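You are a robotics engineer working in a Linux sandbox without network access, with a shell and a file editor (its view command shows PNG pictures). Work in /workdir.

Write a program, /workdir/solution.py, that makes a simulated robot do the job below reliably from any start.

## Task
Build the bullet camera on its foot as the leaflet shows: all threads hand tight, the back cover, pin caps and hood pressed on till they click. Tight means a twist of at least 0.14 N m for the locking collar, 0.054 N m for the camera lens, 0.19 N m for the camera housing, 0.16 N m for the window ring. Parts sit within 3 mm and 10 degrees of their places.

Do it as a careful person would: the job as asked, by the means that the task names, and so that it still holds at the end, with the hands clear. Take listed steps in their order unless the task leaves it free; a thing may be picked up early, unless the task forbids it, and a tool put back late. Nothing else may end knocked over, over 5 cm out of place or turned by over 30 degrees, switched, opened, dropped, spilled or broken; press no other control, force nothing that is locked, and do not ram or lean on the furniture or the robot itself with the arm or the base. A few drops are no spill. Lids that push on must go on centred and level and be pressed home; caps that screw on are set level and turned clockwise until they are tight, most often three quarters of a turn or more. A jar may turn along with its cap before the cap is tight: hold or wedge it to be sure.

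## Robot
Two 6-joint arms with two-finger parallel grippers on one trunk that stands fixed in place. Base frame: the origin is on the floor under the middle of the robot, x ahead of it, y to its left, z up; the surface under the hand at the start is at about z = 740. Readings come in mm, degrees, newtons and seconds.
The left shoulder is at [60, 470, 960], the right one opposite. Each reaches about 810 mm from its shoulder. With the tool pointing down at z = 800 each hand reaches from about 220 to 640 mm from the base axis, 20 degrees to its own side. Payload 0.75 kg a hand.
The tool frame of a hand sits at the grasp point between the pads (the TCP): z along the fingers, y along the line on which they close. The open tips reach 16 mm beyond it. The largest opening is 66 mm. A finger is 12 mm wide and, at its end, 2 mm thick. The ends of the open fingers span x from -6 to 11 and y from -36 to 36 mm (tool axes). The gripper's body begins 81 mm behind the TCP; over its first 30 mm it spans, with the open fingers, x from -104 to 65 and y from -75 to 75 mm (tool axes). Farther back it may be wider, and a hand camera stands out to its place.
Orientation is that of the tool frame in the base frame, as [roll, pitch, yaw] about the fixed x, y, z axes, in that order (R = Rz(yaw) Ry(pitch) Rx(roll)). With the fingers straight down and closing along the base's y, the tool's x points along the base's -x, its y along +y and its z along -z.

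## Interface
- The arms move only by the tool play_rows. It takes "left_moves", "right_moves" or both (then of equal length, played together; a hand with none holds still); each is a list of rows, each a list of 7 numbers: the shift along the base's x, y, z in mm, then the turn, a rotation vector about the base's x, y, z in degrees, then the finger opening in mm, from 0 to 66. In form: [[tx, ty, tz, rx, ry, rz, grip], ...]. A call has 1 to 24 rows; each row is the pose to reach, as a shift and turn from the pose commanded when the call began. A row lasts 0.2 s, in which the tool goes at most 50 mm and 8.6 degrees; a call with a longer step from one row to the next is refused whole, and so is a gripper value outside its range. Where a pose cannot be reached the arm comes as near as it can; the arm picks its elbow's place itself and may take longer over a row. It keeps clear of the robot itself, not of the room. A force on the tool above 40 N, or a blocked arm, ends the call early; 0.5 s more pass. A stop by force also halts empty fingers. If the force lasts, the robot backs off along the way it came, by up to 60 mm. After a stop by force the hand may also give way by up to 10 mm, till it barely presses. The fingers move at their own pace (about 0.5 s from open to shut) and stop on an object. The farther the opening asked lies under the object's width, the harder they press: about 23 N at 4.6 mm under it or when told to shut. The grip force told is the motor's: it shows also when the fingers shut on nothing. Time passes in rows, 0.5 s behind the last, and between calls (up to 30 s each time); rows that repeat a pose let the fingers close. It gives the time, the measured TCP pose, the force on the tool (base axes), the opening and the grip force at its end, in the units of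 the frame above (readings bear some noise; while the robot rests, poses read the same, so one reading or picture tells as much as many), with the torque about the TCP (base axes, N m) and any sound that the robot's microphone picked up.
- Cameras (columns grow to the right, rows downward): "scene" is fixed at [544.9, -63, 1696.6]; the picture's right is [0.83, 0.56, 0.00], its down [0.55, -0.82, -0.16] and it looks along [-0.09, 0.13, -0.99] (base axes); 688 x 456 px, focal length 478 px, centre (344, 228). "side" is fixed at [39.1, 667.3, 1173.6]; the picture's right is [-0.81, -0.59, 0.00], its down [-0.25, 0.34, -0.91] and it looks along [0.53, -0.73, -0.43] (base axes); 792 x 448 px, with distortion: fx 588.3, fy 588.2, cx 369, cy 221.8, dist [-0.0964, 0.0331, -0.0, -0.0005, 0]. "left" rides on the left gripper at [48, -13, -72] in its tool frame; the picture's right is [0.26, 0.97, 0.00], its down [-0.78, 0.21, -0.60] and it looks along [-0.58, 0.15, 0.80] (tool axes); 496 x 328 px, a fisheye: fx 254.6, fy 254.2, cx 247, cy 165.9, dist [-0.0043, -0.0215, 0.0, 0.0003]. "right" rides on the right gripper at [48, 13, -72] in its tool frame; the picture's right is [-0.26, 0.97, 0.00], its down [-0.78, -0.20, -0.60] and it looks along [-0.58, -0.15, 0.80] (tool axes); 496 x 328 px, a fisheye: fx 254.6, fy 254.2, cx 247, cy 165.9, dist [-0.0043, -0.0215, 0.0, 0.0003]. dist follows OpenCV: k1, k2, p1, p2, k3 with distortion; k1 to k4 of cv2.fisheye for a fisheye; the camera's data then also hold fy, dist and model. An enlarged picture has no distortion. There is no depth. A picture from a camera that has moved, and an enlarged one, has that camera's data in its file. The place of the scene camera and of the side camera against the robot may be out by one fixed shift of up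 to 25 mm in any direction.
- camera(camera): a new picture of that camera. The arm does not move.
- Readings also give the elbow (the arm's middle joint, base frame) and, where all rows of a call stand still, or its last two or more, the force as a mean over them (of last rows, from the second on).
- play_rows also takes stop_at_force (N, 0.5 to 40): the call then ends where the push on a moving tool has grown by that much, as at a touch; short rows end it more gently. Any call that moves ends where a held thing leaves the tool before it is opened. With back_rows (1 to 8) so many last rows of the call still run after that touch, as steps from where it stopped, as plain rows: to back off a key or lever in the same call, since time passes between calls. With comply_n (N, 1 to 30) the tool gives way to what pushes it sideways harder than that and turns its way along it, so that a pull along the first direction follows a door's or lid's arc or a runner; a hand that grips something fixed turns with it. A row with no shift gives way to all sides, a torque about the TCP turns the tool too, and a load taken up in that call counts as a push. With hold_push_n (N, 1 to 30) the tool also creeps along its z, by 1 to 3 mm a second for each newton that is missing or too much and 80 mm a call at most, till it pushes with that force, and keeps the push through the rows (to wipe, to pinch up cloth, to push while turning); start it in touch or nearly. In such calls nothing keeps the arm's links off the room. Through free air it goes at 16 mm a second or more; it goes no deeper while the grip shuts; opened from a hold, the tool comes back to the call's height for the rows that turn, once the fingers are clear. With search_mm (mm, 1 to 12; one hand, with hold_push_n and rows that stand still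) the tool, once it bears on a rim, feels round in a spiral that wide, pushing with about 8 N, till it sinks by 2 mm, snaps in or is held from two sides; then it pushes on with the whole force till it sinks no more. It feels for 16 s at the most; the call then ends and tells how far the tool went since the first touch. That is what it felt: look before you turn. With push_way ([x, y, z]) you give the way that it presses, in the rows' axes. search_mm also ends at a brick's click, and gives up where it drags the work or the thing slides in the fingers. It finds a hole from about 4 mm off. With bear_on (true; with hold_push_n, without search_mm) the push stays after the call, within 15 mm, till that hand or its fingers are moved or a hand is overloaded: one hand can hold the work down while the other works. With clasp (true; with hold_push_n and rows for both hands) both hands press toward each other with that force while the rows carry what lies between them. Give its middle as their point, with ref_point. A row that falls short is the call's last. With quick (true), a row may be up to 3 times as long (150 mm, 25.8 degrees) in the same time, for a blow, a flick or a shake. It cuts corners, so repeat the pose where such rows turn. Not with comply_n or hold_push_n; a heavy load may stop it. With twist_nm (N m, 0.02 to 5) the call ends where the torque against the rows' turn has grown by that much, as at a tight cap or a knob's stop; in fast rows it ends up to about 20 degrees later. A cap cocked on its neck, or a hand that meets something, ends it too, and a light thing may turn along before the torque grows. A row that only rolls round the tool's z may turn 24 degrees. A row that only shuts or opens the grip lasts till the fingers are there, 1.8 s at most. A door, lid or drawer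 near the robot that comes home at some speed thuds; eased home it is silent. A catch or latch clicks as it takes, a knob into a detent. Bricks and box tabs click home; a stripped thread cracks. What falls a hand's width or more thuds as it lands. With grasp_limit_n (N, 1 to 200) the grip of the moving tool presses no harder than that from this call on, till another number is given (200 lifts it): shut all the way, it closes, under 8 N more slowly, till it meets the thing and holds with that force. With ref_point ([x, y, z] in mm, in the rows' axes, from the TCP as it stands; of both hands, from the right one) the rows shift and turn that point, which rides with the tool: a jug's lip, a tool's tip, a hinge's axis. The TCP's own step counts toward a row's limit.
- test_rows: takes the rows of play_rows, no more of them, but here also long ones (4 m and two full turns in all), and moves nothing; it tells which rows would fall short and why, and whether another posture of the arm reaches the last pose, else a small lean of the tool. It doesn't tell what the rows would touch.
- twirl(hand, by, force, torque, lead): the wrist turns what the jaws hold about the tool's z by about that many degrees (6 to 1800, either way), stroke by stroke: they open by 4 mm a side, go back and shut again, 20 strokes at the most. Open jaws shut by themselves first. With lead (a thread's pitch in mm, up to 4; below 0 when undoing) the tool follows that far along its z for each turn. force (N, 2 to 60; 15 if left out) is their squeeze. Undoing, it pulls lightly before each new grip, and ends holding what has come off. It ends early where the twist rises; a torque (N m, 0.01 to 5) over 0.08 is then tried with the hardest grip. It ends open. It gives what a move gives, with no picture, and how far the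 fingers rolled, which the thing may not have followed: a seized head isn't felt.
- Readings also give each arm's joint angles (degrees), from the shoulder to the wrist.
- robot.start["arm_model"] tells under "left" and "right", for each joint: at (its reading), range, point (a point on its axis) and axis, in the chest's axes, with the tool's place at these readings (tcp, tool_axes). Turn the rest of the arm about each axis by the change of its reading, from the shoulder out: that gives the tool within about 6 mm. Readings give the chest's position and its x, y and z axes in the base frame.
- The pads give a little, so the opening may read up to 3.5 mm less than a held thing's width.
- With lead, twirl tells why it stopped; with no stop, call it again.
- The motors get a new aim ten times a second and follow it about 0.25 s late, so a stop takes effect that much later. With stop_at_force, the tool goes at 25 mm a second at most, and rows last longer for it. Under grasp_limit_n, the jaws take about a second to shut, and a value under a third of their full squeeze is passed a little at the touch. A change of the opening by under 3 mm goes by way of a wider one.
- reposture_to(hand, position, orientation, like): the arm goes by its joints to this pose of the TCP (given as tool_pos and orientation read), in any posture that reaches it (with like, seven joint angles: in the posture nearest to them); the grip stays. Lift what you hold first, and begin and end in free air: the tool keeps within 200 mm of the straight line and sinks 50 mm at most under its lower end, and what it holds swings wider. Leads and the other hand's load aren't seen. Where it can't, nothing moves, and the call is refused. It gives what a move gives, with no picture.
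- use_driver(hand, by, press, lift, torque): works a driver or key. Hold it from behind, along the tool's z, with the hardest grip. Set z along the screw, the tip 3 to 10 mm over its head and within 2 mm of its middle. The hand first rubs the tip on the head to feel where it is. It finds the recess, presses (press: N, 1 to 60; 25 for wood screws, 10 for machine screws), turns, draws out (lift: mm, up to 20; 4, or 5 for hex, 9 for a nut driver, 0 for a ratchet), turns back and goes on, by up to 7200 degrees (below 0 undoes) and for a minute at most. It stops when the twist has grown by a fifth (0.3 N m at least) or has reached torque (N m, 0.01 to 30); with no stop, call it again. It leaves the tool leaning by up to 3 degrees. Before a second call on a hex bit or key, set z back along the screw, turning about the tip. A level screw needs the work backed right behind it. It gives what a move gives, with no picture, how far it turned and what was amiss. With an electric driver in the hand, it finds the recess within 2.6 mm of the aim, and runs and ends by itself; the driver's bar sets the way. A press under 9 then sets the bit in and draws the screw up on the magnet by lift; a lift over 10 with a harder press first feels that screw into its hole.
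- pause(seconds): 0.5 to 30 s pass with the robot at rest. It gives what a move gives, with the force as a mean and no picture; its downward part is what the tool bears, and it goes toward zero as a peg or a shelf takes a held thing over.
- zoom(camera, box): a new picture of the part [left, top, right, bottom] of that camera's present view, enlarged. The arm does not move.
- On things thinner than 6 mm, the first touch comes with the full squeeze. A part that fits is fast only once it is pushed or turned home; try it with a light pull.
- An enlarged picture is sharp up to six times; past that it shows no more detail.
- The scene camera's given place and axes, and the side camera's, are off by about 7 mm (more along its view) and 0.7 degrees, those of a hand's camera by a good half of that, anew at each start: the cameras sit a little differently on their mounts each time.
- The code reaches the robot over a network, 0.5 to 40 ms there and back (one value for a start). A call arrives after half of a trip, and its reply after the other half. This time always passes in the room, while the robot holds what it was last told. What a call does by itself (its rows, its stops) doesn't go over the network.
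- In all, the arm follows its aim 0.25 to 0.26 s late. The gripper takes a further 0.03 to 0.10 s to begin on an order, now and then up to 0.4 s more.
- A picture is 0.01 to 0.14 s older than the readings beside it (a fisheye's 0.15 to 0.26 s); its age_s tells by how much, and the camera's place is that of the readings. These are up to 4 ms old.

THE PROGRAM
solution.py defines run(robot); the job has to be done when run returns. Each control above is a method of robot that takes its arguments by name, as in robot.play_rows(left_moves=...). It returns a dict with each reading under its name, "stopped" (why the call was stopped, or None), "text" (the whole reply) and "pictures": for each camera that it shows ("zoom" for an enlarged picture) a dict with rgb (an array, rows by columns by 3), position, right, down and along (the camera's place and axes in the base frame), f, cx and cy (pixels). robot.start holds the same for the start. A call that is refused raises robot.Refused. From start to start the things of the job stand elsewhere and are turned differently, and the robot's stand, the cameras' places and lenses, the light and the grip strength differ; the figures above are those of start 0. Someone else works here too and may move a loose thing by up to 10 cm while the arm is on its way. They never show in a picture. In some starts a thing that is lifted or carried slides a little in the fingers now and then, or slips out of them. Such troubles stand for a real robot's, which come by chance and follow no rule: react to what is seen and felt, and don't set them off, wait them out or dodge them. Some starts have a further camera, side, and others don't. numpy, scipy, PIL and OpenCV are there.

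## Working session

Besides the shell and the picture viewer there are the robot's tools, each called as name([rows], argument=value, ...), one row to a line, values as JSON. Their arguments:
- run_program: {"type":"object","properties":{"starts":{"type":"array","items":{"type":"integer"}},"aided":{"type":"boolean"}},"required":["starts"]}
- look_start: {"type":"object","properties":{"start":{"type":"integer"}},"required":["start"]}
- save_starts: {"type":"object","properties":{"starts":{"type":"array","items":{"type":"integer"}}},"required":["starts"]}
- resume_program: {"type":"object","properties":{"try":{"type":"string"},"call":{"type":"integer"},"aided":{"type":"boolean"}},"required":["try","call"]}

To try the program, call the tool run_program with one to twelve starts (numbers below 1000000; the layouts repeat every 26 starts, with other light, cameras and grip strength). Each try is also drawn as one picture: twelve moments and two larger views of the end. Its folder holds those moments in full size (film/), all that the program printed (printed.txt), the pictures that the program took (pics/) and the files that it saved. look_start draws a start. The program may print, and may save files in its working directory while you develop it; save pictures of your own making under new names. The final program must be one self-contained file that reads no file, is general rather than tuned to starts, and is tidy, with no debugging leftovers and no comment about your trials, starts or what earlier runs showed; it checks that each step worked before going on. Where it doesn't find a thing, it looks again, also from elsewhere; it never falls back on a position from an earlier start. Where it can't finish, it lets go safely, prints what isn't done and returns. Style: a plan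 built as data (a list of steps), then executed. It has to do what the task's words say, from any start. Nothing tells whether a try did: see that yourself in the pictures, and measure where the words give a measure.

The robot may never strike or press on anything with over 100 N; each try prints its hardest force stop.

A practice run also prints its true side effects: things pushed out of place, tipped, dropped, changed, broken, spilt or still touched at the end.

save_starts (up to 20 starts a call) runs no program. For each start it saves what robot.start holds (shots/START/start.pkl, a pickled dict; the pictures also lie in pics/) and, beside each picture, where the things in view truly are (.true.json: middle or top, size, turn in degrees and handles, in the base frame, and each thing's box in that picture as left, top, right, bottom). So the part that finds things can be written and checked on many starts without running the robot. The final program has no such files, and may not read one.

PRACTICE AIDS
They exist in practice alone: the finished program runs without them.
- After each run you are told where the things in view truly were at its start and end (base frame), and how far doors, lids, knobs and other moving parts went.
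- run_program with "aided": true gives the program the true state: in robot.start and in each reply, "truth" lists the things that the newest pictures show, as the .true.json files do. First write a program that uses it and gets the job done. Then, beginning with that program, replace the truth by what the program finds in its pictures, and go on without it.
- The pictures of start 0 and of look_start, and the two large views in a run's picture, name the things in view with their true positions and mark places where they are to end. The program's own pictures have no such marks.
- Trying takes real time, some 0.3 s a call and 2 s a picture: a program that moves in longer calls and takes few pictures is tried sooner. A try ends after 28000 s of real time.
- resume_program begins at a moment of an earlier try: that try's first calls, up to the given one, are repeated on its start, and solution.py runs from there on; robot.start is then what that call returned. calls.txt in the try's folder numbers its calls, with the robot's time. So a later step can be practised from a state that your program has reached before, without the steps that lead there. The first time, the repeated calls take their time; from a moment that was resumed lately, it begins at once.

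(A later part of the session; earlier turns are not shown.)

```bash
cd /workdir; ls; ls src dev; wc -l src/*.py
```

```text
__pycache__
dev
pics
runs
shots
solution.py
src
start0
dev:
__pycache__
build.py
cal1.py
col1.py
det1.py
det2.py
det3.py
draw.py
exp.py
fing1.py
fing2.py
fitplay.py
held1.py
kin.py
kin2.py
kin3.py
lead1.py
lead2.py
lg.sh
lib.py
loc1.py
m1.py
mk.sh
mont.py
plant.py
plot.py
prof.py
prof2.py
rd.py
resid.py
ser.py
show.py
sv.py
tab.py
x_a.py
x_b.py
x_base.py
x_c.py
x_d.py
x_play.py
x_s.py

src:
a_maths.py
b_shapes.py
c_parts.py
d_vision.py
e_kinematics.py
f_calibration.py
g_gripper.py
h_arm.py
i_bench.py
j_planning.py
j_seeing.py
k_handling.py
l_fitting.py
m_plan.py
   92 src/a_maths.py
  164 src/b_shapes.py
  104 src/c_parts.py
  177 src/d_vision.py
   60 src/e_kinematics.py
   94 src/f_calibration.py
   45 src/g_gripper.py
  242 src/h_arm.py
   94 src/i_bench.py
   94 src/j_planning.py
  201 src/j_seeing.py
  210 src/k_handling.py
  187 src/l_fitting.py
   21 src/m_plan.py
 1785 total
```

```bash
cd /workdir; cat src/a_maths.py src/b_shapes.py src/c_parts.py
```

```text
"""Build the bullet camera on its foot, in the order of the leaflet.

Lengths are in mm, angles in degrees, poses are 4 x 4 matrices.
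"""
import functools
import itertools
from dataclasses import dataclass, field

import cv2
import numpy as np
from scipy.spatial import ConvexHull
from scipy.spatial.distance import cdist
from scipy.spatial.transform import Rotation

cv2.setNumThreads(1)


# ---------------------------------------------------------------- poses

UP = np.array([0.0, 0.0, 1.0])
norm = np.linalg.norm


def unit(v):
    v = np.asarray(v, float)
    return v / (norm(v, axis=-1, keepdims=True) + 1e-12)


def rot(vector):
    return cv2.Rodrigues(np.radians(np.asarray(vector, float)))[0]


def rotvec(R):
    return np.degrees(Rotation.from_matrix(R[:3, :3]).as_rotvec())


def pose(p=(0, 0, 0), R=None):
    T = np.eye(4)
    T[:3, 3] = p
    if R is not None:
        T[:3, :3] = R
    return T


def turn(x=0.0, y=0.0, z=0.0):
    return pose(R=rot([x, y, z]))


def lift(z):
    return pose((0, 0, z))


def inv(T):
    return pose(-T[:3, :3].T @ T[:3, 3], T[:3, :3].T)


def apply(T, points):
    return np.asarray(points, float) @ T[:3, :3].T + T[:3, 3]


def apply_all(poses, points):
    return points @ np.swapaxes(poses[..., :3, :3], -1, -2) + poses[..., None, :3, 3]


def nudged(T, step):
    """T shifted by step[:3] and turned about its own origin by step[3:], both in outer axes."""
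    return pose(T[:3, 3] + step[:3], rot(step[3:]) @ T[:3, :3])


def gap(A, B):
    """The step that nudges A into B."""
    return np.r_[B[:3, 3] - A[:3, 3], rotvec(B[:3, :3] @ A[:3, :3].T)]


def swing(a, b):
    """The shortest turn that takes direction a to direction b."""
    axis = np.cross(a, b)
    if norm(axis) < 1e-9:
        axis = np.cross(a, [0.6, 0.8, 0.0]) + np.cross(a, [0.0, 0.0, 0.1])
    return rot(unit(axis) * angle(a, b))


def angle(a, b):
    return float(np.degrees(np.arccos(np.clip(unit(a) @ unit(b), -1, 1))))


def wrap(a, period=360.0):
    return (a + period / 2) % period - period / 2


def yaw_of(T):
    return float(np.degrees(np.arctan2(T[1, 0] - T[0, 1], T[0, 0] + T[1, 1])))
# ---------------------------------------------------------------- shapes

class Shape:
    """A rigid shape: turned profiles and convex blocks, with points along its edges.

    An edge point holds its place, its tangent, the normals of the two faces that meet there,
    whether it shows as a crease (and not only as an outline), and a tag.
    """

    def __init__(self, step=1.5):
        self.step = step
        self.bands = np.zeros((0, 6))       # x, y, r0, z0, r1, z1
        self.walls = []                     # x, y, r, z0, z1, tag
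        self.blocks = []                    # planes n . p + d <= 0
        self.facets = []                    # the blocks' triangles
        self.edges = np.zeros((0, 14))
        self.tags = []

    def _tag(self, name):
        self.tags.append(name)
        return len(self.tags) - 1

    def _add(self, points, tangent, face_a, face_b, crease, name):
        columns = [np.broadcast_to(v, points.shape) for v in (points, tangent, face_a, face_b)]
        marks = np.tile([crease, self._tag(name)], (len(points), 1))
        self.edges = np.vstack([self.edges, np.hstack(columns + [marks])])

    def circle(self, r, z, at=(0, 0), faces=((0, 1), (0, 1)), crease=True):
        count = int(np.clip(2 * np.pi * r / self.step, 16, 120))
        a = np.arange(count) * 2 * np.pi / count
        out = np.c_[np.cos(a), np.sin(a), 0 * a]
        self._add(out * r + [*at, z], np.cross(UP, out), *(out * n[0] + UP * n[1] for n in faces),
                  crease, f"circle {r} {z} {at}")
        return self

    def ring(self, r, *heights):
        """Lines that run round a wall."""
        for z in heights:
            self.circle(r, z, faces=((1, 0), (1, 0)))
        return self

    def line(self, a, b, faces=(UP, UP), crease=True):
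        a, b = np.array(a, float), np.array(b, float)
        count = int(np.clip(norm(b - a) / self.step, 3, 100))
        t = (np.arange(count) + 0.5)[:, None] / count
        self._add(a + t * (b - a), unit(b - a), *faces, crease, f"line {a} {b}")
        return self

    def lathe(self, profile, at=(0, 0)):
        """A turned solid. The corners (r, z[, mark]) go up the outside and down the inside.

        The mark "crease" makes a corner show from all sides, "hidden" keeps it and the wall above
        it out of the edges.
        """
        corners = np.array([c[:2] for c in profile], float)
        ahead = np.roll(corners, -1, axis=0)
        normals = unit(np.c_[ahead[:, 1] - corners[:, 1], corners[:, 0] - ahead[:, 0]])
        for i, ((r, z), (r1, z1)) in enumerate(zip(corners, ahead)):
            mark = profile[i][2:]
            if r > 0 or r1 > 0:
                self.bands = np.vstack([self.bands, [*at, r, z, r1, z1]])
            if "hidden" in mark:
                continue
            if r > 0.5:
                self.circle(r, z, at, (normals[i - 1], normals[i]), "crease" in mark)
            if r == r1 and z1 > z + 1.4:
                self.walls.append((*at, r, z, z1, self._tag(f"wall {r} {z} {at}")))
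        return self

    def block(self, corners):
        hull = ConvexHull(np.array(corners, float))
        self.blocks.append(np.unique(hull.equations.round(6), axis=0))
        self.facets.append(hull.points[hull.simplices])
        return self

    def box(self, x, y, z, crease=True, edges=True):
        spans = np.array([sorted(x), sorted(y), sorted(z)], float)
        self.block(list(itertools.product(*spans)))
        for axis, i, j in itertools.product(range(3 if edges else 0), (0, 1), (0, 1)):
            u, v = (axis + 1) % 3, (axis + 2) % 3
            ends = np.zeros((2, 3))
            ends[:, axis], ends[:, u], ends[:, v] = spans[axis], spans[u, i], spans[v, j]
            self.line(*ends, (np.eye(3)[u] * (2 * i - 1), np.eye(3)[v] * (2 * j - 1)), crease)
        return self

    def include(self, other, T):
        """Take in another shape, which stands upright at T."""
        first = len(self.tags)
        self.tags += other.tags
        e = other.edges
        turned = [e[:, i:i + 3] @ T[:3, :3].T for i in (3, 6, 9)]
        self.edges = np.vstack([self.edges, np.hstack([apply(T, e[:, :3]), *turned, e[:, 12:] + (0, first)])])
        for x, y, r0, z0, r1, z1 in other.bands:
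            x, y, z = apply(T, (x, y, 0))
            self.bands = np.vstack([self.bands, (x, y, r0, z0 + z, r1, z1 + z)])
        for x, y, r, z0, z1, tag in other.walls:
            x, y, z = apply(T, (x, y, 0))
            self.walls.append((x, y, r, z0 + z, z1 + z, tag + first))
        self.blocks += [planes @ inv(T) for planes in other.blocks]
        return self

    def surface(self, step, blocks=slice(None)):
        """Points all over the shape, about step apart."""
        points = [np.zeros((0, 3))]
        for x, y, r0, z0, r1, z1 in self.bands:
            for r, z in np.linspace((r0, z0), (r1, z1), int(np.hypot(r1 - r0, z1 - z0) / step) + 2):
                a = np.linspace(0, 2 * np.pi, int(2 * np.pi * r / step) + 4, endpoint=False)
                points.append(np.c_[x + r * np.cos(a), y + r * np.sin(a), z + 0 * a])
        for a, b, c in itertools.chain(*self.facets[blocks]):
            count = int(max(norm(b - a), norm(c - a), norm(c - b)) / step) + 1
            u, v = np.array([(i, j) for i in range(count + 1) for j in range(count + 1 - i)]).T[..., None] / count
            points.append(a + u * (b - a) + v * (c - a))
        points = np.vstack(points)
        return points[np.unique(np.round(points / (0.6 * step)), axis=0, return_index=True)[1]]

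    def outline(self, eye):
        """The edge points that face the eye: places, tangents, outward directions and tags."""
        e = self.edges
        sight = unit(eye - e[:, :3])
        a, b = (sight * e[:, 6:9]).sum(1), (sight * e[:, 9:12]).sum(1)
        front, back = np.maximum(a, b), np.minimum(a, b)
        e = e[(front > 0.08) & ((back < 0) | (e[:, 12] > 0))]
        parts = [np.c_[e[:, :6], unit(e[:, 6:9] + e[:, 9:12]), e[:, 13]]]
        for x, y, r, z0, z1, tag in self.walls:
            d = eye[:2] - (x, y)
            if norm(d) < max(1.1 * r, 0.12 * abs(eye[2] - z0)):
                continue
            count = int(max(2, (z1 - z0) / self.step))
            rows = np.zeros((2, count, 10))
            for row, side in zip(rows, (-1, 1)):
                a = np.arctan2(d[1], d[0]) + side * np.arccos(r / norm(d))
                row[:] = (x + r * np.cos(a), y + r * np.sin(a), 0, 0, 0, 1, np.cos(a), np.sin(a), 0, tag)
                row[:, 2] = z0 + (z1 - z0) * (np.arange(count) + 0.5) / count
            parts.append(rows.reshape(-1, 10))
        rows = np.vstack(parts)
        return rows[:, :3], rows[:, 3:6], rows[:, 6:9], rows[:, 9].astype(int)

    def hides(self, points, eye):
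        """Which of the points this shape hides from the eye."""
        ray = eye - points
        hidden = np.zeros(len(points), bool)
        if len(self.bands):
            x, y, r0, z0, r1, z1 = self.bands.T
            px, py, pz = points[:, :1] - x, points[:, 1:2] - y, points[:, 2:]
            dx, dy, dz = ray[:, :1], ray[:, 1:2], ray[:, 2:] + 1e-9
            flat = z0 == z1
            t = (z0 - pz) / dz
            r = np.hypot(px + t * dx, py + t * dy)
            hit = flat & (t > 0) & (t < 1) & ((r - r0) * (r - r1) < 0)
            slope = (r1 - r0) / np.where(flat, 1, z1 - z0)
            pr, dr = r0 + slope * (pz - z0), slope * dz
            a, b, c = dx * dx + dy * dy - dr * dr + 1e-9, px * dx + py * dy - pr * dr, px * px + py * py - pr * pr
            square = b * b - a * c
            for side in (-1, 1):
                t = (side * np.sqrt(np.abs(square)) - b) / a
                z = pz + t * dz
                hit |= (square > 0) & (t > 0) & (t < 1) & ((z - z0) * (z - z1) < 0)
            hidden |= hit.any(1)
        for planes in self.blocks:
            height, rate = points @ planes[:, :3].T + planes[:, 3], ray @ planes[:, :3].T + 1e-9
            t = -height / rate
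            enter, leave = np.where(rate < 0, t, 0).max(1), np.where(rate > 0, t, 1).min(1)
            hidden |= np.maximum(enter, 0) < np.minimum(leave, 1)
        return hidden
# ---------------------------------------------------------------- the kit
# A part's frame has z along its axis, from its lowest face up. The kit's frame lies on the mat
# under the foot, with x towards the leaflet.

CREASE, HIDDEN = "crease", "hidden"
PINS = ((0, -17), (0, 17))
MAT = (-210, 110), (-300, 300)
TABLE = -10.0


def tube(r, z0, z1, bore=0.0, mark=()):
    return [(bore, z0), (r, z0), (r, z1, *mark), (bore, z1, *mark)]


def foot_shape():
    s = Shape().box((-28, 28), (-28, 28), (0, 7), edges=False)
    s.lathe([(0, 7), (12, 7), (12, 29.7), (9.9, 30, HIDDEN), (9.9, 40.5, HIDDEN), (9.4, 42, CREASE), (0, 42)])
    corners = [(4.3, 6.3, 42), (-4.3, 6.3, 42), (-4.3, -6.3, 42), (4.3, -6.3, 42)]
    for i, at in enumerate(itertools.product((-20, 20), repeat=2)):
        s.circle(2.25, 7.2, at).line(corners[i - 1], corners[i])
    return s


def cover_shape():
    s = Shape().box((-4, 4), (-6, 6), (0, 25))
    s.lathe([(0, 25), (27.8, 25), (27.8, 25.3, HIDDEN), (28, 25.4), (28, 30, CREASE), (24.7, 30, HIDDEN), (24.7, 39), (23, 41), (0, 41)])
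    for at in PINS:
        s.lathe([(0, 41), (1.5, 41), (1.5, 73.5), (0.5, 76), (0, 76)], at)
    return s


def board_shape():
    s = Shape().lathe(tube(22.3, 0, 1.6))
    for at in PINS:
        s.circle(1.95, 1.6, at)
    return s


def power_shape():
    s = board_shape().box((-9, 9), (-7, 7), (1.6, 10.1))
    for x in (-5.7, 5.7):
        s.line((x, -7, 10.3), (x, 7, 10.3))
    return s


def infrared_shape():
    s = board_shape().lathe([(9, 1.6), (12, 1.6, CREASE), (12, 8.6, CREASE), (9, 8.6, CREASE)])
    for a in np.radians([middle + off for middle in (0, 180) for off in (-50, -25, 0, 25, 50)]):
        s.lathe([(*corner, HIDDEN) for corner in tube(2.5, 1.6, 7)], (17 * np.cos(a), 17 * np.sin(a)))
    return s


def hood_shape():
    s = Shape().lathe([(28.7, 0), (31.25, 0), (31.25, 28.5), (25.65, 28.5, CREASE), (25.65, 26.3), (28.7, 26.3, HIDDEN)])
    arc = np.radians(np.linspace(-84, 84, 9))
    rim = np.c_[np.cos(arc), np.sin(arc), 0 * arc]
    top = 32.8, 40.3, 44.3, 46.6, 47.2, 46.6, 44.3, 40.3, 32.8
    for i in range(8):
        s.block([r * rim[j] + UP * z for r in (28.9, 31.2) for j in (i, i + 1) for z in (28.5, top[j] - 0.1)])
        for r, side in ((31.4, 1), (28.7, -1)):
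            s.line(*(r * rim[j] + UP * top[j] for j in (i, i + 1)), (side * unit(rim[i] + rim[i + 1]), UP))
    return s


def kit_shape():
    s = Shape(2.5).box(*MAT, (TABLE, 0), edges=False)
    corners = [(MAT[0][i], MAT[1][j], 0) for i, j in ((0, 0), (1, 0), (1, 1), (0, 1))]
    for i in range(4):
        s.line(corners[i - 1], corners[i])
    for (x, y), (a, b), height in NESTS:
        s.box((x - a, x + a), (y - b, y + b), (0, height))
    for y in (223, 247):
        s.box((14, 76), (y - 3, y + 3), (0, 8))
    return s


def stands_shape():
    s = Shape()
    for kind in ("power", "sensor", "infrared"):
        s.lathe(tube(20, 0, 8), STANDS[kind][:2])
    return s


STANDS = {"seal": (45, 231, 8), "power": (-45, 235, 8), "sensor": (-135, 235, 8), "infrared": (-135, 155, 8)}
NESTS = (((0, 0), (36.5, 36.5), 7.2), ((20, 125), (10.2, 12.2), 14.0), ((-75, -85), (12.2, 12.2), 5.2))

SHAPES = {
    "kit": kit_shape(),
    "stands": stands_shape(),
    "foot": foot_shape(),
    "collar": Shape().lathe([(10.3, 0), (14.9, 0), (14.9, 12, CREASE), (10.3, 12, CREASE)]),
    "cover": cover_shape(),
    "seal": Shape().lathe(tube(28, 0, 4, 25.2)),
    "power": power_shape(),
    "sensor": board_shape().lathe([(6.3, 1.6), (9, 1.6, CREASE), (9, 9.6, CREASE), (7.1, 10, CREASE)]),
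    "infrared": infrared_shape(),
    "spacer": Shape(0.8).lathe([(1.95, 0), (4.65, 0), (4.65, 10.7, CREASE), (2.6, 11, HIDDEN), (1.95, 10.3, CREASE)]),
    "cap": Shape(0.8).lathe([(0, 0), (4.45, 0), (4.45, 11.1, CREASE), (3.6, 12), (0, 12)]).ring(4.45, 8.5),
    "lens": Shape(1).lathe([(0, 0), (5.9, 0), (5.9, 6, HIDDEN), (8, 6), (8, 25), (7, 26), (0, 26)]).ring(8.1, 13.2, 14.4),
    "housing": Shape(2).lathe([(25, 0), (28, 0), (28, 53.4, CREASE), (27.4, 54), (26, 54, HIDDEN), (25, 53, CREASE)]),
    "window": Shape().lathe([(0, 0), (24.5, 0), (24.5, 7, HIDDEN), (28, 7), (28, 15.5, CREASE), (27.5, 16),
                             (21.2, 16, CREASE), (21.2, 14, CREASE), (0, 14)]),
    "hood": hood_shape(),
}
```

```bash
cd /workdir; cat src/d_vision.py src/e_kinematics.py src/f_calibration.py src/g_gripper.py
```

```text
# ---------------------------------------------------------------- fitting shapes to pictures

def camera_pose(picture):
    U, _, V = np.linalg.svd(np.array([picture[k] for k in ("right", "down", "along")]).T)
    return pose(picture["position"], U @ V)


def project(lens, points):
    """Pixels of points that are given in the camera's frame."""
    x, y, z = np.moveaxis(points, -1, 0)
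    if lens.get("model") == "fisheye":
        r = np.hypot(x, y) + 1e-9
        a = np.arctan2(r, z)
        scale = a * (1 + sum(k * a ** (2 * i + 2) for i, k in enumerate(lens["dist"]))) / r
    else:
        scale = 1 / np.maximum(z, 1e-3)
    return np.stack([lens["f"] * x * scale + lens["cx"],
                     lens.get("fy", lens["f"]) * y * scale + lens["cy"]], -1) - PIXEL_CENTRE


PIXEL_CENTRE = 0.5


class View:
    """A picture, the pose of its camera, and the shapes (with poses) that may hide things in it."""

    def __init__(self, picture, T, screens=()):
        self.lens = {k: v for k, v in picture.items() if k != "rgb"}
        self.rgb = picture["rgb"]
        self.T = T
        self.screens = list(screens)
        self.slop = 0.001, 0.001            # how far the camera may be off, across and along the line of sight
        self.image = cv2.GaussianBlur(np.sqrt(self.rgb.astype(np.float32) + 20) * 20, (0, 0), 0.7)
        self.fields = {}

    def pixels(self, points):
        return project(self.lens, apply(inv(self.T), points))

    def within(self, pixels, margin=3):
        size = np.array(self.rgb.shape[1::-1])
        lit = norm(pixels - size / 2, axis=-1) < 0.53 * size[0] if self.lens.get("model") == "fisheye" else True
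        return lit & ((pixels > margin) & (pixels < size - 1 - margin)).all(-1)

    def shows(self, points):
        """Which of the points lie in the picture with no screen before them."""
        shown = self.within(self.pixels(points))
        for screen, at in self.screens:
            shown[shown] = ~screen.hides(apply(inv(at), points[shown]), apply(inv(at), self.T[:3, 3]))
        return shown

    def scale(self, point):
        """Pixels to a mm at that point."""
        return self.lens["f"] / norm(point - self.T[:3, 3])

    def sample(self, image, pixels):
        flat = pixels.reshape(len(pixels), -1, 2).astype(np.float32)
        values = cv2.remap(image, flat, None, cv2.INTER_LINEAR, borderMode=cv2.BORDER_REPLICATE)
        return values.reshape(*pixels.shape[:-1], -1)

    def field(self, blur):
        """Edge strength by direction (as a doubled angle), spread over about blur pixels."""
        if blur not in self.fields:
            image = cv2.GaussianBlur(self.image, (0, 0), 0.5 * blur)
            gx, gy = (cv2.Scharr(image, -1, *d) * (np.hypot(0.5 * blur, 1.0) / 12.8) for d in ((1, 0), (0, 1)))
            xx, yy, xy = (gx * gx).sum(2), (gy * gy).sum(2), (gx * gy).sum(2)
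            total = xx + yy
            peak = cv2.dilate(total, np.ones((2 * int(1.5 * blur) + 1,) * 2, np.uint8))
            self.fields[blur] = np.dstack([xx - yy, 2 * xy]) / (np.sqrt(total * peak) + 14 ** 2)[..., None]
        return self.fields[blur]

    def edges_of(self, shape, T, others=()):
        """The shape's edge points that show in this picture: places, tangents (shape frame), tags."""
        eye = apply(inv(T), self.T[:3, 3])
        points, tangents, out, tags = shape.outline(eye)
        keep = np.flatnonzero(self.within(self.pixels(apply(T, points))))
        for screen, at in [(shape, T), *others, *self.screens]:
            if len(keep):
                loose = points[keep] + 0.1 * out[keep] + 0.3 * unit(eye - points[keep])
                keep = keep[~screen.hides(apply(inv(at) @ T, loose), apply(inv(at), self.T[:3, 3]))]
        return points[keep], tangents[keep], tags[keep]

    def normals(self, points, tangents):
        pixels = self.pixels(points)
        along = unit(self.pixels(points + 0.05 * tangents) - pixels)
        return pixels, along[:, ::-1] * (1, -1)

    def offsets(self, pixels, normals, reach):
        """How far along its normal each point has an edge of the picture, and how clear that is."""
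        steps = np.arange(-int(reach) - 2, int(reach) + 3, dtype=float)
        sideways = normals[:, ::-1] * (1, -1)
        grid = pixels[:, None] + steps[:, None] * normals[:, None]
        rows = [self.sample(self.image, grid + k * sideways[:, None]) for k in (-1.5, 0, 1.5)]
        profile = sum(rows) / 3
        across = norm(profile[:, 2:] - profile[:, :-2], axis=2)
        lengthwise = norm(rows[2] - rows[0], axis=2)[:, 2:-2] / 1.5
        left, mid, right = across[:, :-2], across[:, 1:-1], across[:, 2:]
        strength = np.maximum(mid - 1.2 * lengthwise, 0) * (mid >= left) * (mid > right)
        clear = strength / (strength + 14) * (strength > 4)
        best = (clear * np.exp(-1.5 * (steps[2:-2] / reach) ** 2)).argmax(1)
        pick = np.arange(len(pixels)), best
        fine = 0.5 * (left - right)[pick] / np.minimum((left - 2 * mid + right)[pick], -1e-6)
        return steps[2:-2][best] + np.clip(fine, -0.5, 0.5), clear[pick]


@dataclass
class Fit:
    T: np.ndarray
    share: float = 0.0                      # of the visible edge points, how many lie on edges
    count: int = 0
    weight: np.ndarray = None               # information that the pictures give on a nudge of T
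    shifts: np.ndarray = None               # how far the shape seems off T in each picture


def edge_scores(view, pixels, normals, shifts, blur):
    """How well the points lie on edges of the picture after each of the shifts."""
    doubled = np.c_[normals[:, 0] ** 2 - normals[:, 1] ** 2, 2 * normals[:, 0] * normals[:, 1]]
    values = (view.sample(view.field(blur), pixels[:, None] + shifts) * doubled[:, None]).sum(2)
    return np.maximum(values, -0.2).mean(0)


def best_shift(view, pixels, normals, reach):
    """The shift in the picture, of reach pixels at most, that lays the points best on edges."""
    blur = 1.5 if reach < 20 else 2.5 if reach < 45 else 4.0
    stride = max(1, len(pixels) // 160)
    pixels, normals = pixels[::stride], normals[::stride]
    ticks = np.arange(-(reach // blur), reach // blur + 1) * blur
    shifts = np.stack(np.meshgrid(ticks, ticks), -1).reshape(-1, 2)
    shifts = shifts[norm(shifts, axis=1) <= reach + 0.1]
    scores = edge_scores(view, pixels, normals, shifts, blur) - 0.04 * (norm(shifts, axis=1) / max(reach, 1)) ** 2
    return shifts[scores.argmax()], scores.max()


def edge_equations(view, T, points, tangents, reach, search):
    """What one picture says of a nudge of T: normal equations, and how many points lie on edges."""
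    points = apply(T, points)
    pixels, normals = view.normals(points, tangents @ T[:3, :3].T)
    if reach is None:
        shift, _ = best_shift(view, pixels, normals, min(90, search * view.scale(points.mean(0))))
        offsets, trust, good = normals @ shift, np.full(len(points), 0.3), 0
    else:
        offsets, clear = view.offsets(pixels, normals, reach)
        trust = clear / (1 + (offsets / (0.35 * reach)) ** 2) ** 2 / (0.5 * reach) ** 2
        good = ((clear > 0) & (np.abs(offsets) < 1.3)).sum()
    slope = ((view.pixels(points + 0.01 * np.eye(3)[:, None]) - pixels) * normals).sum(2).T * 100
    J = np.c_[slope, np.radians(np.cross(points - T[:3, 3], slope))]
    trust = trust * min(1.0, 150 / len(points)) * 2
    return J.T @ (J * trust[:, None]), J.T @ (offsets * trust), good


def fit(shape, views, T, sigma, search=0.0, others=(), prior=None, reaches=(7, 5, 4, 3, 2.5, 2, 2)):
    """Move the shape from pose T till its edges lie on those of the pictures.

    sigma (spreads or a covariance) tells how sure the prior pose (T unless given) is along and about
    the outer axes; search is how far, in mm, the shape may lie from T across the line of sight.
    """
    prior = T if prior is None else prior
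    stiff = np.linalg.inv(sigma if np.ndim(sigma) == 2 else np.diag(np.square(sigma)))
    shifts = np.zeros((len(views), 3))
    for i, reach in enumerate((None,) * (search > 0) + tuple(reaches)):
        if i < 2 or i % 3 == 0:
            edges = [view.edges_of(shape, pose(shift) @ T, others)[:2] for view, shift in zip(views, shifts)]
        weight, pull, good, count, kept = np.zeros((6, 6)), np.zeros(6), 0, 0, []
        for view, shift, (points, tangents) in zip(views, shifts, edges):
            if len(points) >= 6:
                W, p, hits = edge_equations(view, pose(shift) @ T, points, tangents, reach, search)
                along = np.outer(*[unit(T[:3, 3] - view.T[:3, 3])] * 2)
                firm = (np.eye(3) - along) / view.slop[0] ** 2 + along / view.slop[1] ** 2
                give, rest = np.linalg.inv(W[:3, :3] + firm), p[:3] - firm @ shift
                weight += W - W[:, :3] @ give @ W[:3]
                pull += p - W[:, :3] @ give @ rest
                good, count = good + hits, count + len(points)
                kept.append((shift, give, rest, W[:3]))
        step = np.linalg.solve(weight + stiff, pull + stiff @ gap(T, prior))
        for shift, give, rest, W in kept:
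            shift += give @ (rest - W @ step)
        T = nudged(T, step)
    return Fit(T, good / max(count, 1), count, weight, shifts)
# ---------------------------------------------------------------- kinematics

ELBOW_OFFSET, LINK, WRIST = 59.55, 300.0, 199.45
UPPER = float(np.hypot(ELBOW_OFFSET, LINK))
LOWEST = np.array([-170, -95, 24, -150, 12, -168])
HIGHEST = np.array([170, 68, 150, 150, 120, 168])


def hinge(axis, degrees):
    c, s = np.cos(np.radians(degrees)), np.sin(np.radians(degrees))
    R = np.zeros(np.shape(degrees) + (3, 3))
    i, j = (axis + 1) % 3, (axis + 2) % 3
    R[..., axis, axis], R[..., i, i], R[..., j, j], R[..., j, i], R[..., i, j] = 1, c, c, s, -s
    return R


def forward(q, side):
    """Tool pose, joint axes and joint places, from the shoulder; side is 1 left and -1 right."""
    q = np.asarray(q, float)
    R, p = np.eye(3), np.zeros(q.shape[:-1] + (3,))
    axes, places = [], []
    links = (0, 0, 0), (ELBOW_OFFSET, 0, LINK), (0, 0, LINK), (0, 0, 0), (0, 0, 0), (0, 0, WRIST)
    for i, (axis, link) in enumerate(zip((2, 1, 1, 2, 1, 2), links)):
        sense = -side if axis == 2 else 1
        R = R @ hinge(axis, sense * q[..., i])
        axes.append(sense * R[..., axis])
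        places.append(p)
        p = p + R @ np.array(link, float)
    T = np.zeros(q.shape[:-1] + (4, 4))
    T[..., :3, :3], T[..., :3, 3], T[..., 3, 3] = R, p, 1
    return T, np.stack(axes, -2), np.stack(places, -2)


def inverse(T, side):
    """Joint angles for tool poses; a pose out of reach gets a straight elbow."""
    wrist = T[..., :3, 3] - WRIST * T[..., :3, 2]
    heading = np.degrees(np.arctan2(wrist[..., 1], wrist[..., 0]))
    bend = np.arccos(np.clip(((wrist ** 2).sum(-1) - UPPER ** 2 - LINK ** 2) / (2 * UPPER * LINK), -1, 1))
    lean = (np.arctan2(norm(wrist[..., :2], axis=-1), wrist[..., 2])
            - np.arctan2(LINK * np.sin(bend), UPPER + LINK * np.cos(bend)))
    crook = np.arctan2(ELBOW_OFFSET, LINK)
    M = np.swapaxes(hinge(2, heading) @ hinge(1, np.degrees(lean + bend)), -1, -2) @ T[..., :3, :3]
    return np.degrees(np.stack([
        -side * np.radians(heading), lean - crook, bend + crook,
        -side * np.arctan2(M[..., 1, 2], M[..., 0, 2]), np.arccos(np.clip(M[..., 2, 2], -1, 1)),
        -side * np.arctan2(M[..., 2, 1], -M[..., 2, 0])], -1))


def loads(q, side):
    """Rough torque of the arm's own weight on each joint, N m."""
    T, axes, places = forward(q, side)
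    masses = ((2, 0.8, 0.7 * places[..., 2, :]), (3, 0.7, 0.4 * places[..., 2, :] + 0.6 * places[..., 3, :]),
              (6, 0.8, T[..., :3, 3] - 125 * T[..., :3, 2]))
    return sum((np.arange(6) < joints) * (axes * np.cross(at[..., None, :] - places, -0.00981 * kg * UP)).sum(-1)
               for joints, kg, at in masses)


def tool_pose(point, yaw, tilt, roll=0.0):
    """Fingers down, leaning by tilt towards yaw; at roll 0 the camera is on the side they come from."""
    return pose(point) @ turn(z=yaw) @ turn(y=180 - tilt) @ turn(z=roll)
# ---------------------------------------------------------------- where a hand truly is

def cross_matrix(v):
    return np.cross(np.eye(3), v)


def carried(offset):
    """Turns a nudge about one origin into the same nudge about an origin that lies offset from it."""
    A = np.eye(6)
    A[:3, 3:] = -np.radians(cross_matrix(offset))
    return A


def spread(sigmas, T, about):
    """Covariance of a nudge of T, from spreads along and about the axes of another pose."""
    A = carried(T[:3, 3] - about[:3, 3]) @ np.kron(np.eye(2), about[:3, :3])
    return A @ np.diag(np.square(sigmas)) @ A.T


def locate(view, shape, doubt, search=0.0, reaches=(7, 5, 4, 3, 2.5, 2, 2)):
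    """The pose of the view's camera, from a shape that stands at the origin of the view's frame."""
    A = carried(-view.T[:3, 3])
    found = fit(shape, [view], pose(), A @ doubt @ A.T, search, reaches=reaches)
    return Fit(inv(found.T) @ view.T, found.share, found.count, A.T @ found.weight @ A)


class Calibration:
    """Maps joint readings to true poses in the kit's frame, and learns from what the camera sees.

    The errors are: joint offsets, joint flex under load, the shoulder's place, the camera's mount.
    """

    SPREAD = np.array([1.2, 0.8, 0.8, 2.5, 2.0, 2.0] + [0.01, 0.06, 0.1, 0.4, 0.4, 0.01]
                      + [12, 12, 6, 0.6, 0.6, 1.5] + [4, 4, 6, 0.5, 0.5, 0.5])
    UNMODELLED = np.diag([0.35, 0.35, 0.35, 0.1, 0.1, 0.1]) ** 2

    def __init__(self, side, shoulder, mount):
        self.side, self.shoulder, self.mount0 = side, shoulder, mount
        self.errors = np.zeros(24)
        self.covariance = np.diag(self.SPREAD ** 2)
        self.sightings = []
        self.mounts_seen = []

    @property
    def base(self):
        return nudged(self.shoulder, self.errors[12:18])

    @property
    def mount(self):
        return nudged(self.mount0, self.errors[18:])

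    def bend(self, q):
        return self.errors[:6] + self.errors[6:12] * loads(q, self.side)

    def tool(self, q):
        return self.base @ forward(q + self.bend(q), self.side)[0]

    def joints(self, T):
        q = inverse(inv(self.base) @ T, self.side)
        return q - self.bend(q - self.errors[:6])

    def camera(self, q):
        """The camera's pose and how it moves with each error."""
        T, axes, places = forward(q + self.bend(q), self.side)
        base = self.base
        T, axes, places = base @ T, axes @ base[:3, :3].T, apply(base, places)
        C = T @ self.mount
        joints = np.c_[np.radians(np.cross(axes, C[:3, 3] - places)), axes].T
        return C, np.hstack([joints, joints * loads(q, self.side), carried(C[:3, 3] - base[:3, 3]),
                             np.kron(np.eye(2), T[:3, :3])])

    def doubt(self, q):
        J = self.camera(q)[1]
        return J @ self.covariance @ J.T + self.UNMODELLED

    def learn(self, q=None, C=None, weight=None):
        """Take in a camera pose that was seen at readings q, and solve again."""
        if q is not None:
            weight = np.linalg.inv(np.linalg.inv(weight + 1e-6 * np.eye(6)) + self.UNMODELLED)
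            self.sightings = self.sightings[:12] + self.sightings[12:][-24:] + [(q, C, weight)]
        for _ in range(3 if len(self.sightings) < 6 else 1):
            stiff, pull = np.diag(self.SPREAD ** -2.0), -self.errors / self.SPREAD ** 2
            for mount, weight in self.mounts_seen:
                stiff[18:, 18:] += weight
                pull[18:] += weight @ gap(self.mount, mount)
            for i, (q, seen, weight) in enumerate(self.sightings):
                C, J = self.camera(q)
                miss = gap(C, seen)
                if i < len(self.sightings) - 1:
                    weight = weight / (1 + miss @ weight @ miss / 25)
                stiff += J.T @ weight @ J
                pull += J.T @ weight @ miss
            self.covariance = np.linalg.inv(stiff)
            self.errors = self.errors + self.covariance @ pull
# ---------------------------------------------------------------- the gripper, in its tool frame

GRIP = np.array([3.8, 0.0, 12.5])           # where the pads take hold
WIDEST, FULL = 66.0, 200.0                  # the largest opening, and no limit on the squeeze
GRIPPER_CORE = np.array([(0, 0, -z) for z in (0, 50, 100, 150)] + [(0, 55, -85), (0, -55, -85), (-90, 0, -120), (45, 0, -90)])


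@functools.lru_cache(None)
def gripper_shape(opening, padding=0.0):
    s = Shape()
    for side in (-1, 1):
        tip = itertools.product((-1.1 - padding, 8.7 + padding), (-padding, 2 + padding), [15 + padding])
        root = itertools.product((-17 - padding, 18 + padding), (4.4 - padding, 21.4 + padding), [-30])
        s.block([(x, side * (opening / 2 + y), z) for x, y, z in (*tip, *root)])
    for side in (-1, 1):
        s.box((-26, 19 if padding else 30), side * (opening / 2 + np.array([4, 28])), (-75, -30), edges=False)
    s.box((-30, 20), (-77, 77), (-100, -72), edges=False)
    if not padding:
        s.box((20, 66), (-25, 25), (-110, -64), edges=False)
        s.box((-115, -25), (-25, 25), (-140, -95), edges=False)
        s.box((-32, 32), (-35, 35), (-260, -100), edges=False)
    return s


def finger_edges(opening):
    s = Shape(1.2)
    seen = (unit((1, 0, -1)),) * 2
    for side in (-1, 1):
        for a, b in (((-1.1, 0, 15), (-16.95, 4.47, -30)), ((-1.1, 0, 15), (8.7, 0, 15)),
                     ((8.7, 1.97, 15), (18.02, 21.35, -30))):
            s.line(*((x, side * (opening / 2 + y), z) for x, y, z in (a, b)), seen)
    return s


def grasp_pose(height, yaw, tilt):
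    """The tool's pose in the frame of a part that it holds at that height of its axis."""
    return tool_pose((0, 0, height), yaw, tilt) @ pose(-GRIP)


@functools.lru_cache(None)
def gripper_points(opening):
    """Points on the fingers, and points on the rest of the gripper."""
    shape = gripper_shape(opening)
    tips = np.vstack(shape.facets[:2]).reshape(-1, 3)
    return np.vstack([np.unique(tips, axis=0), shape.surface(5, slice(2))]), shape.surface(14, slice(2, None))
```

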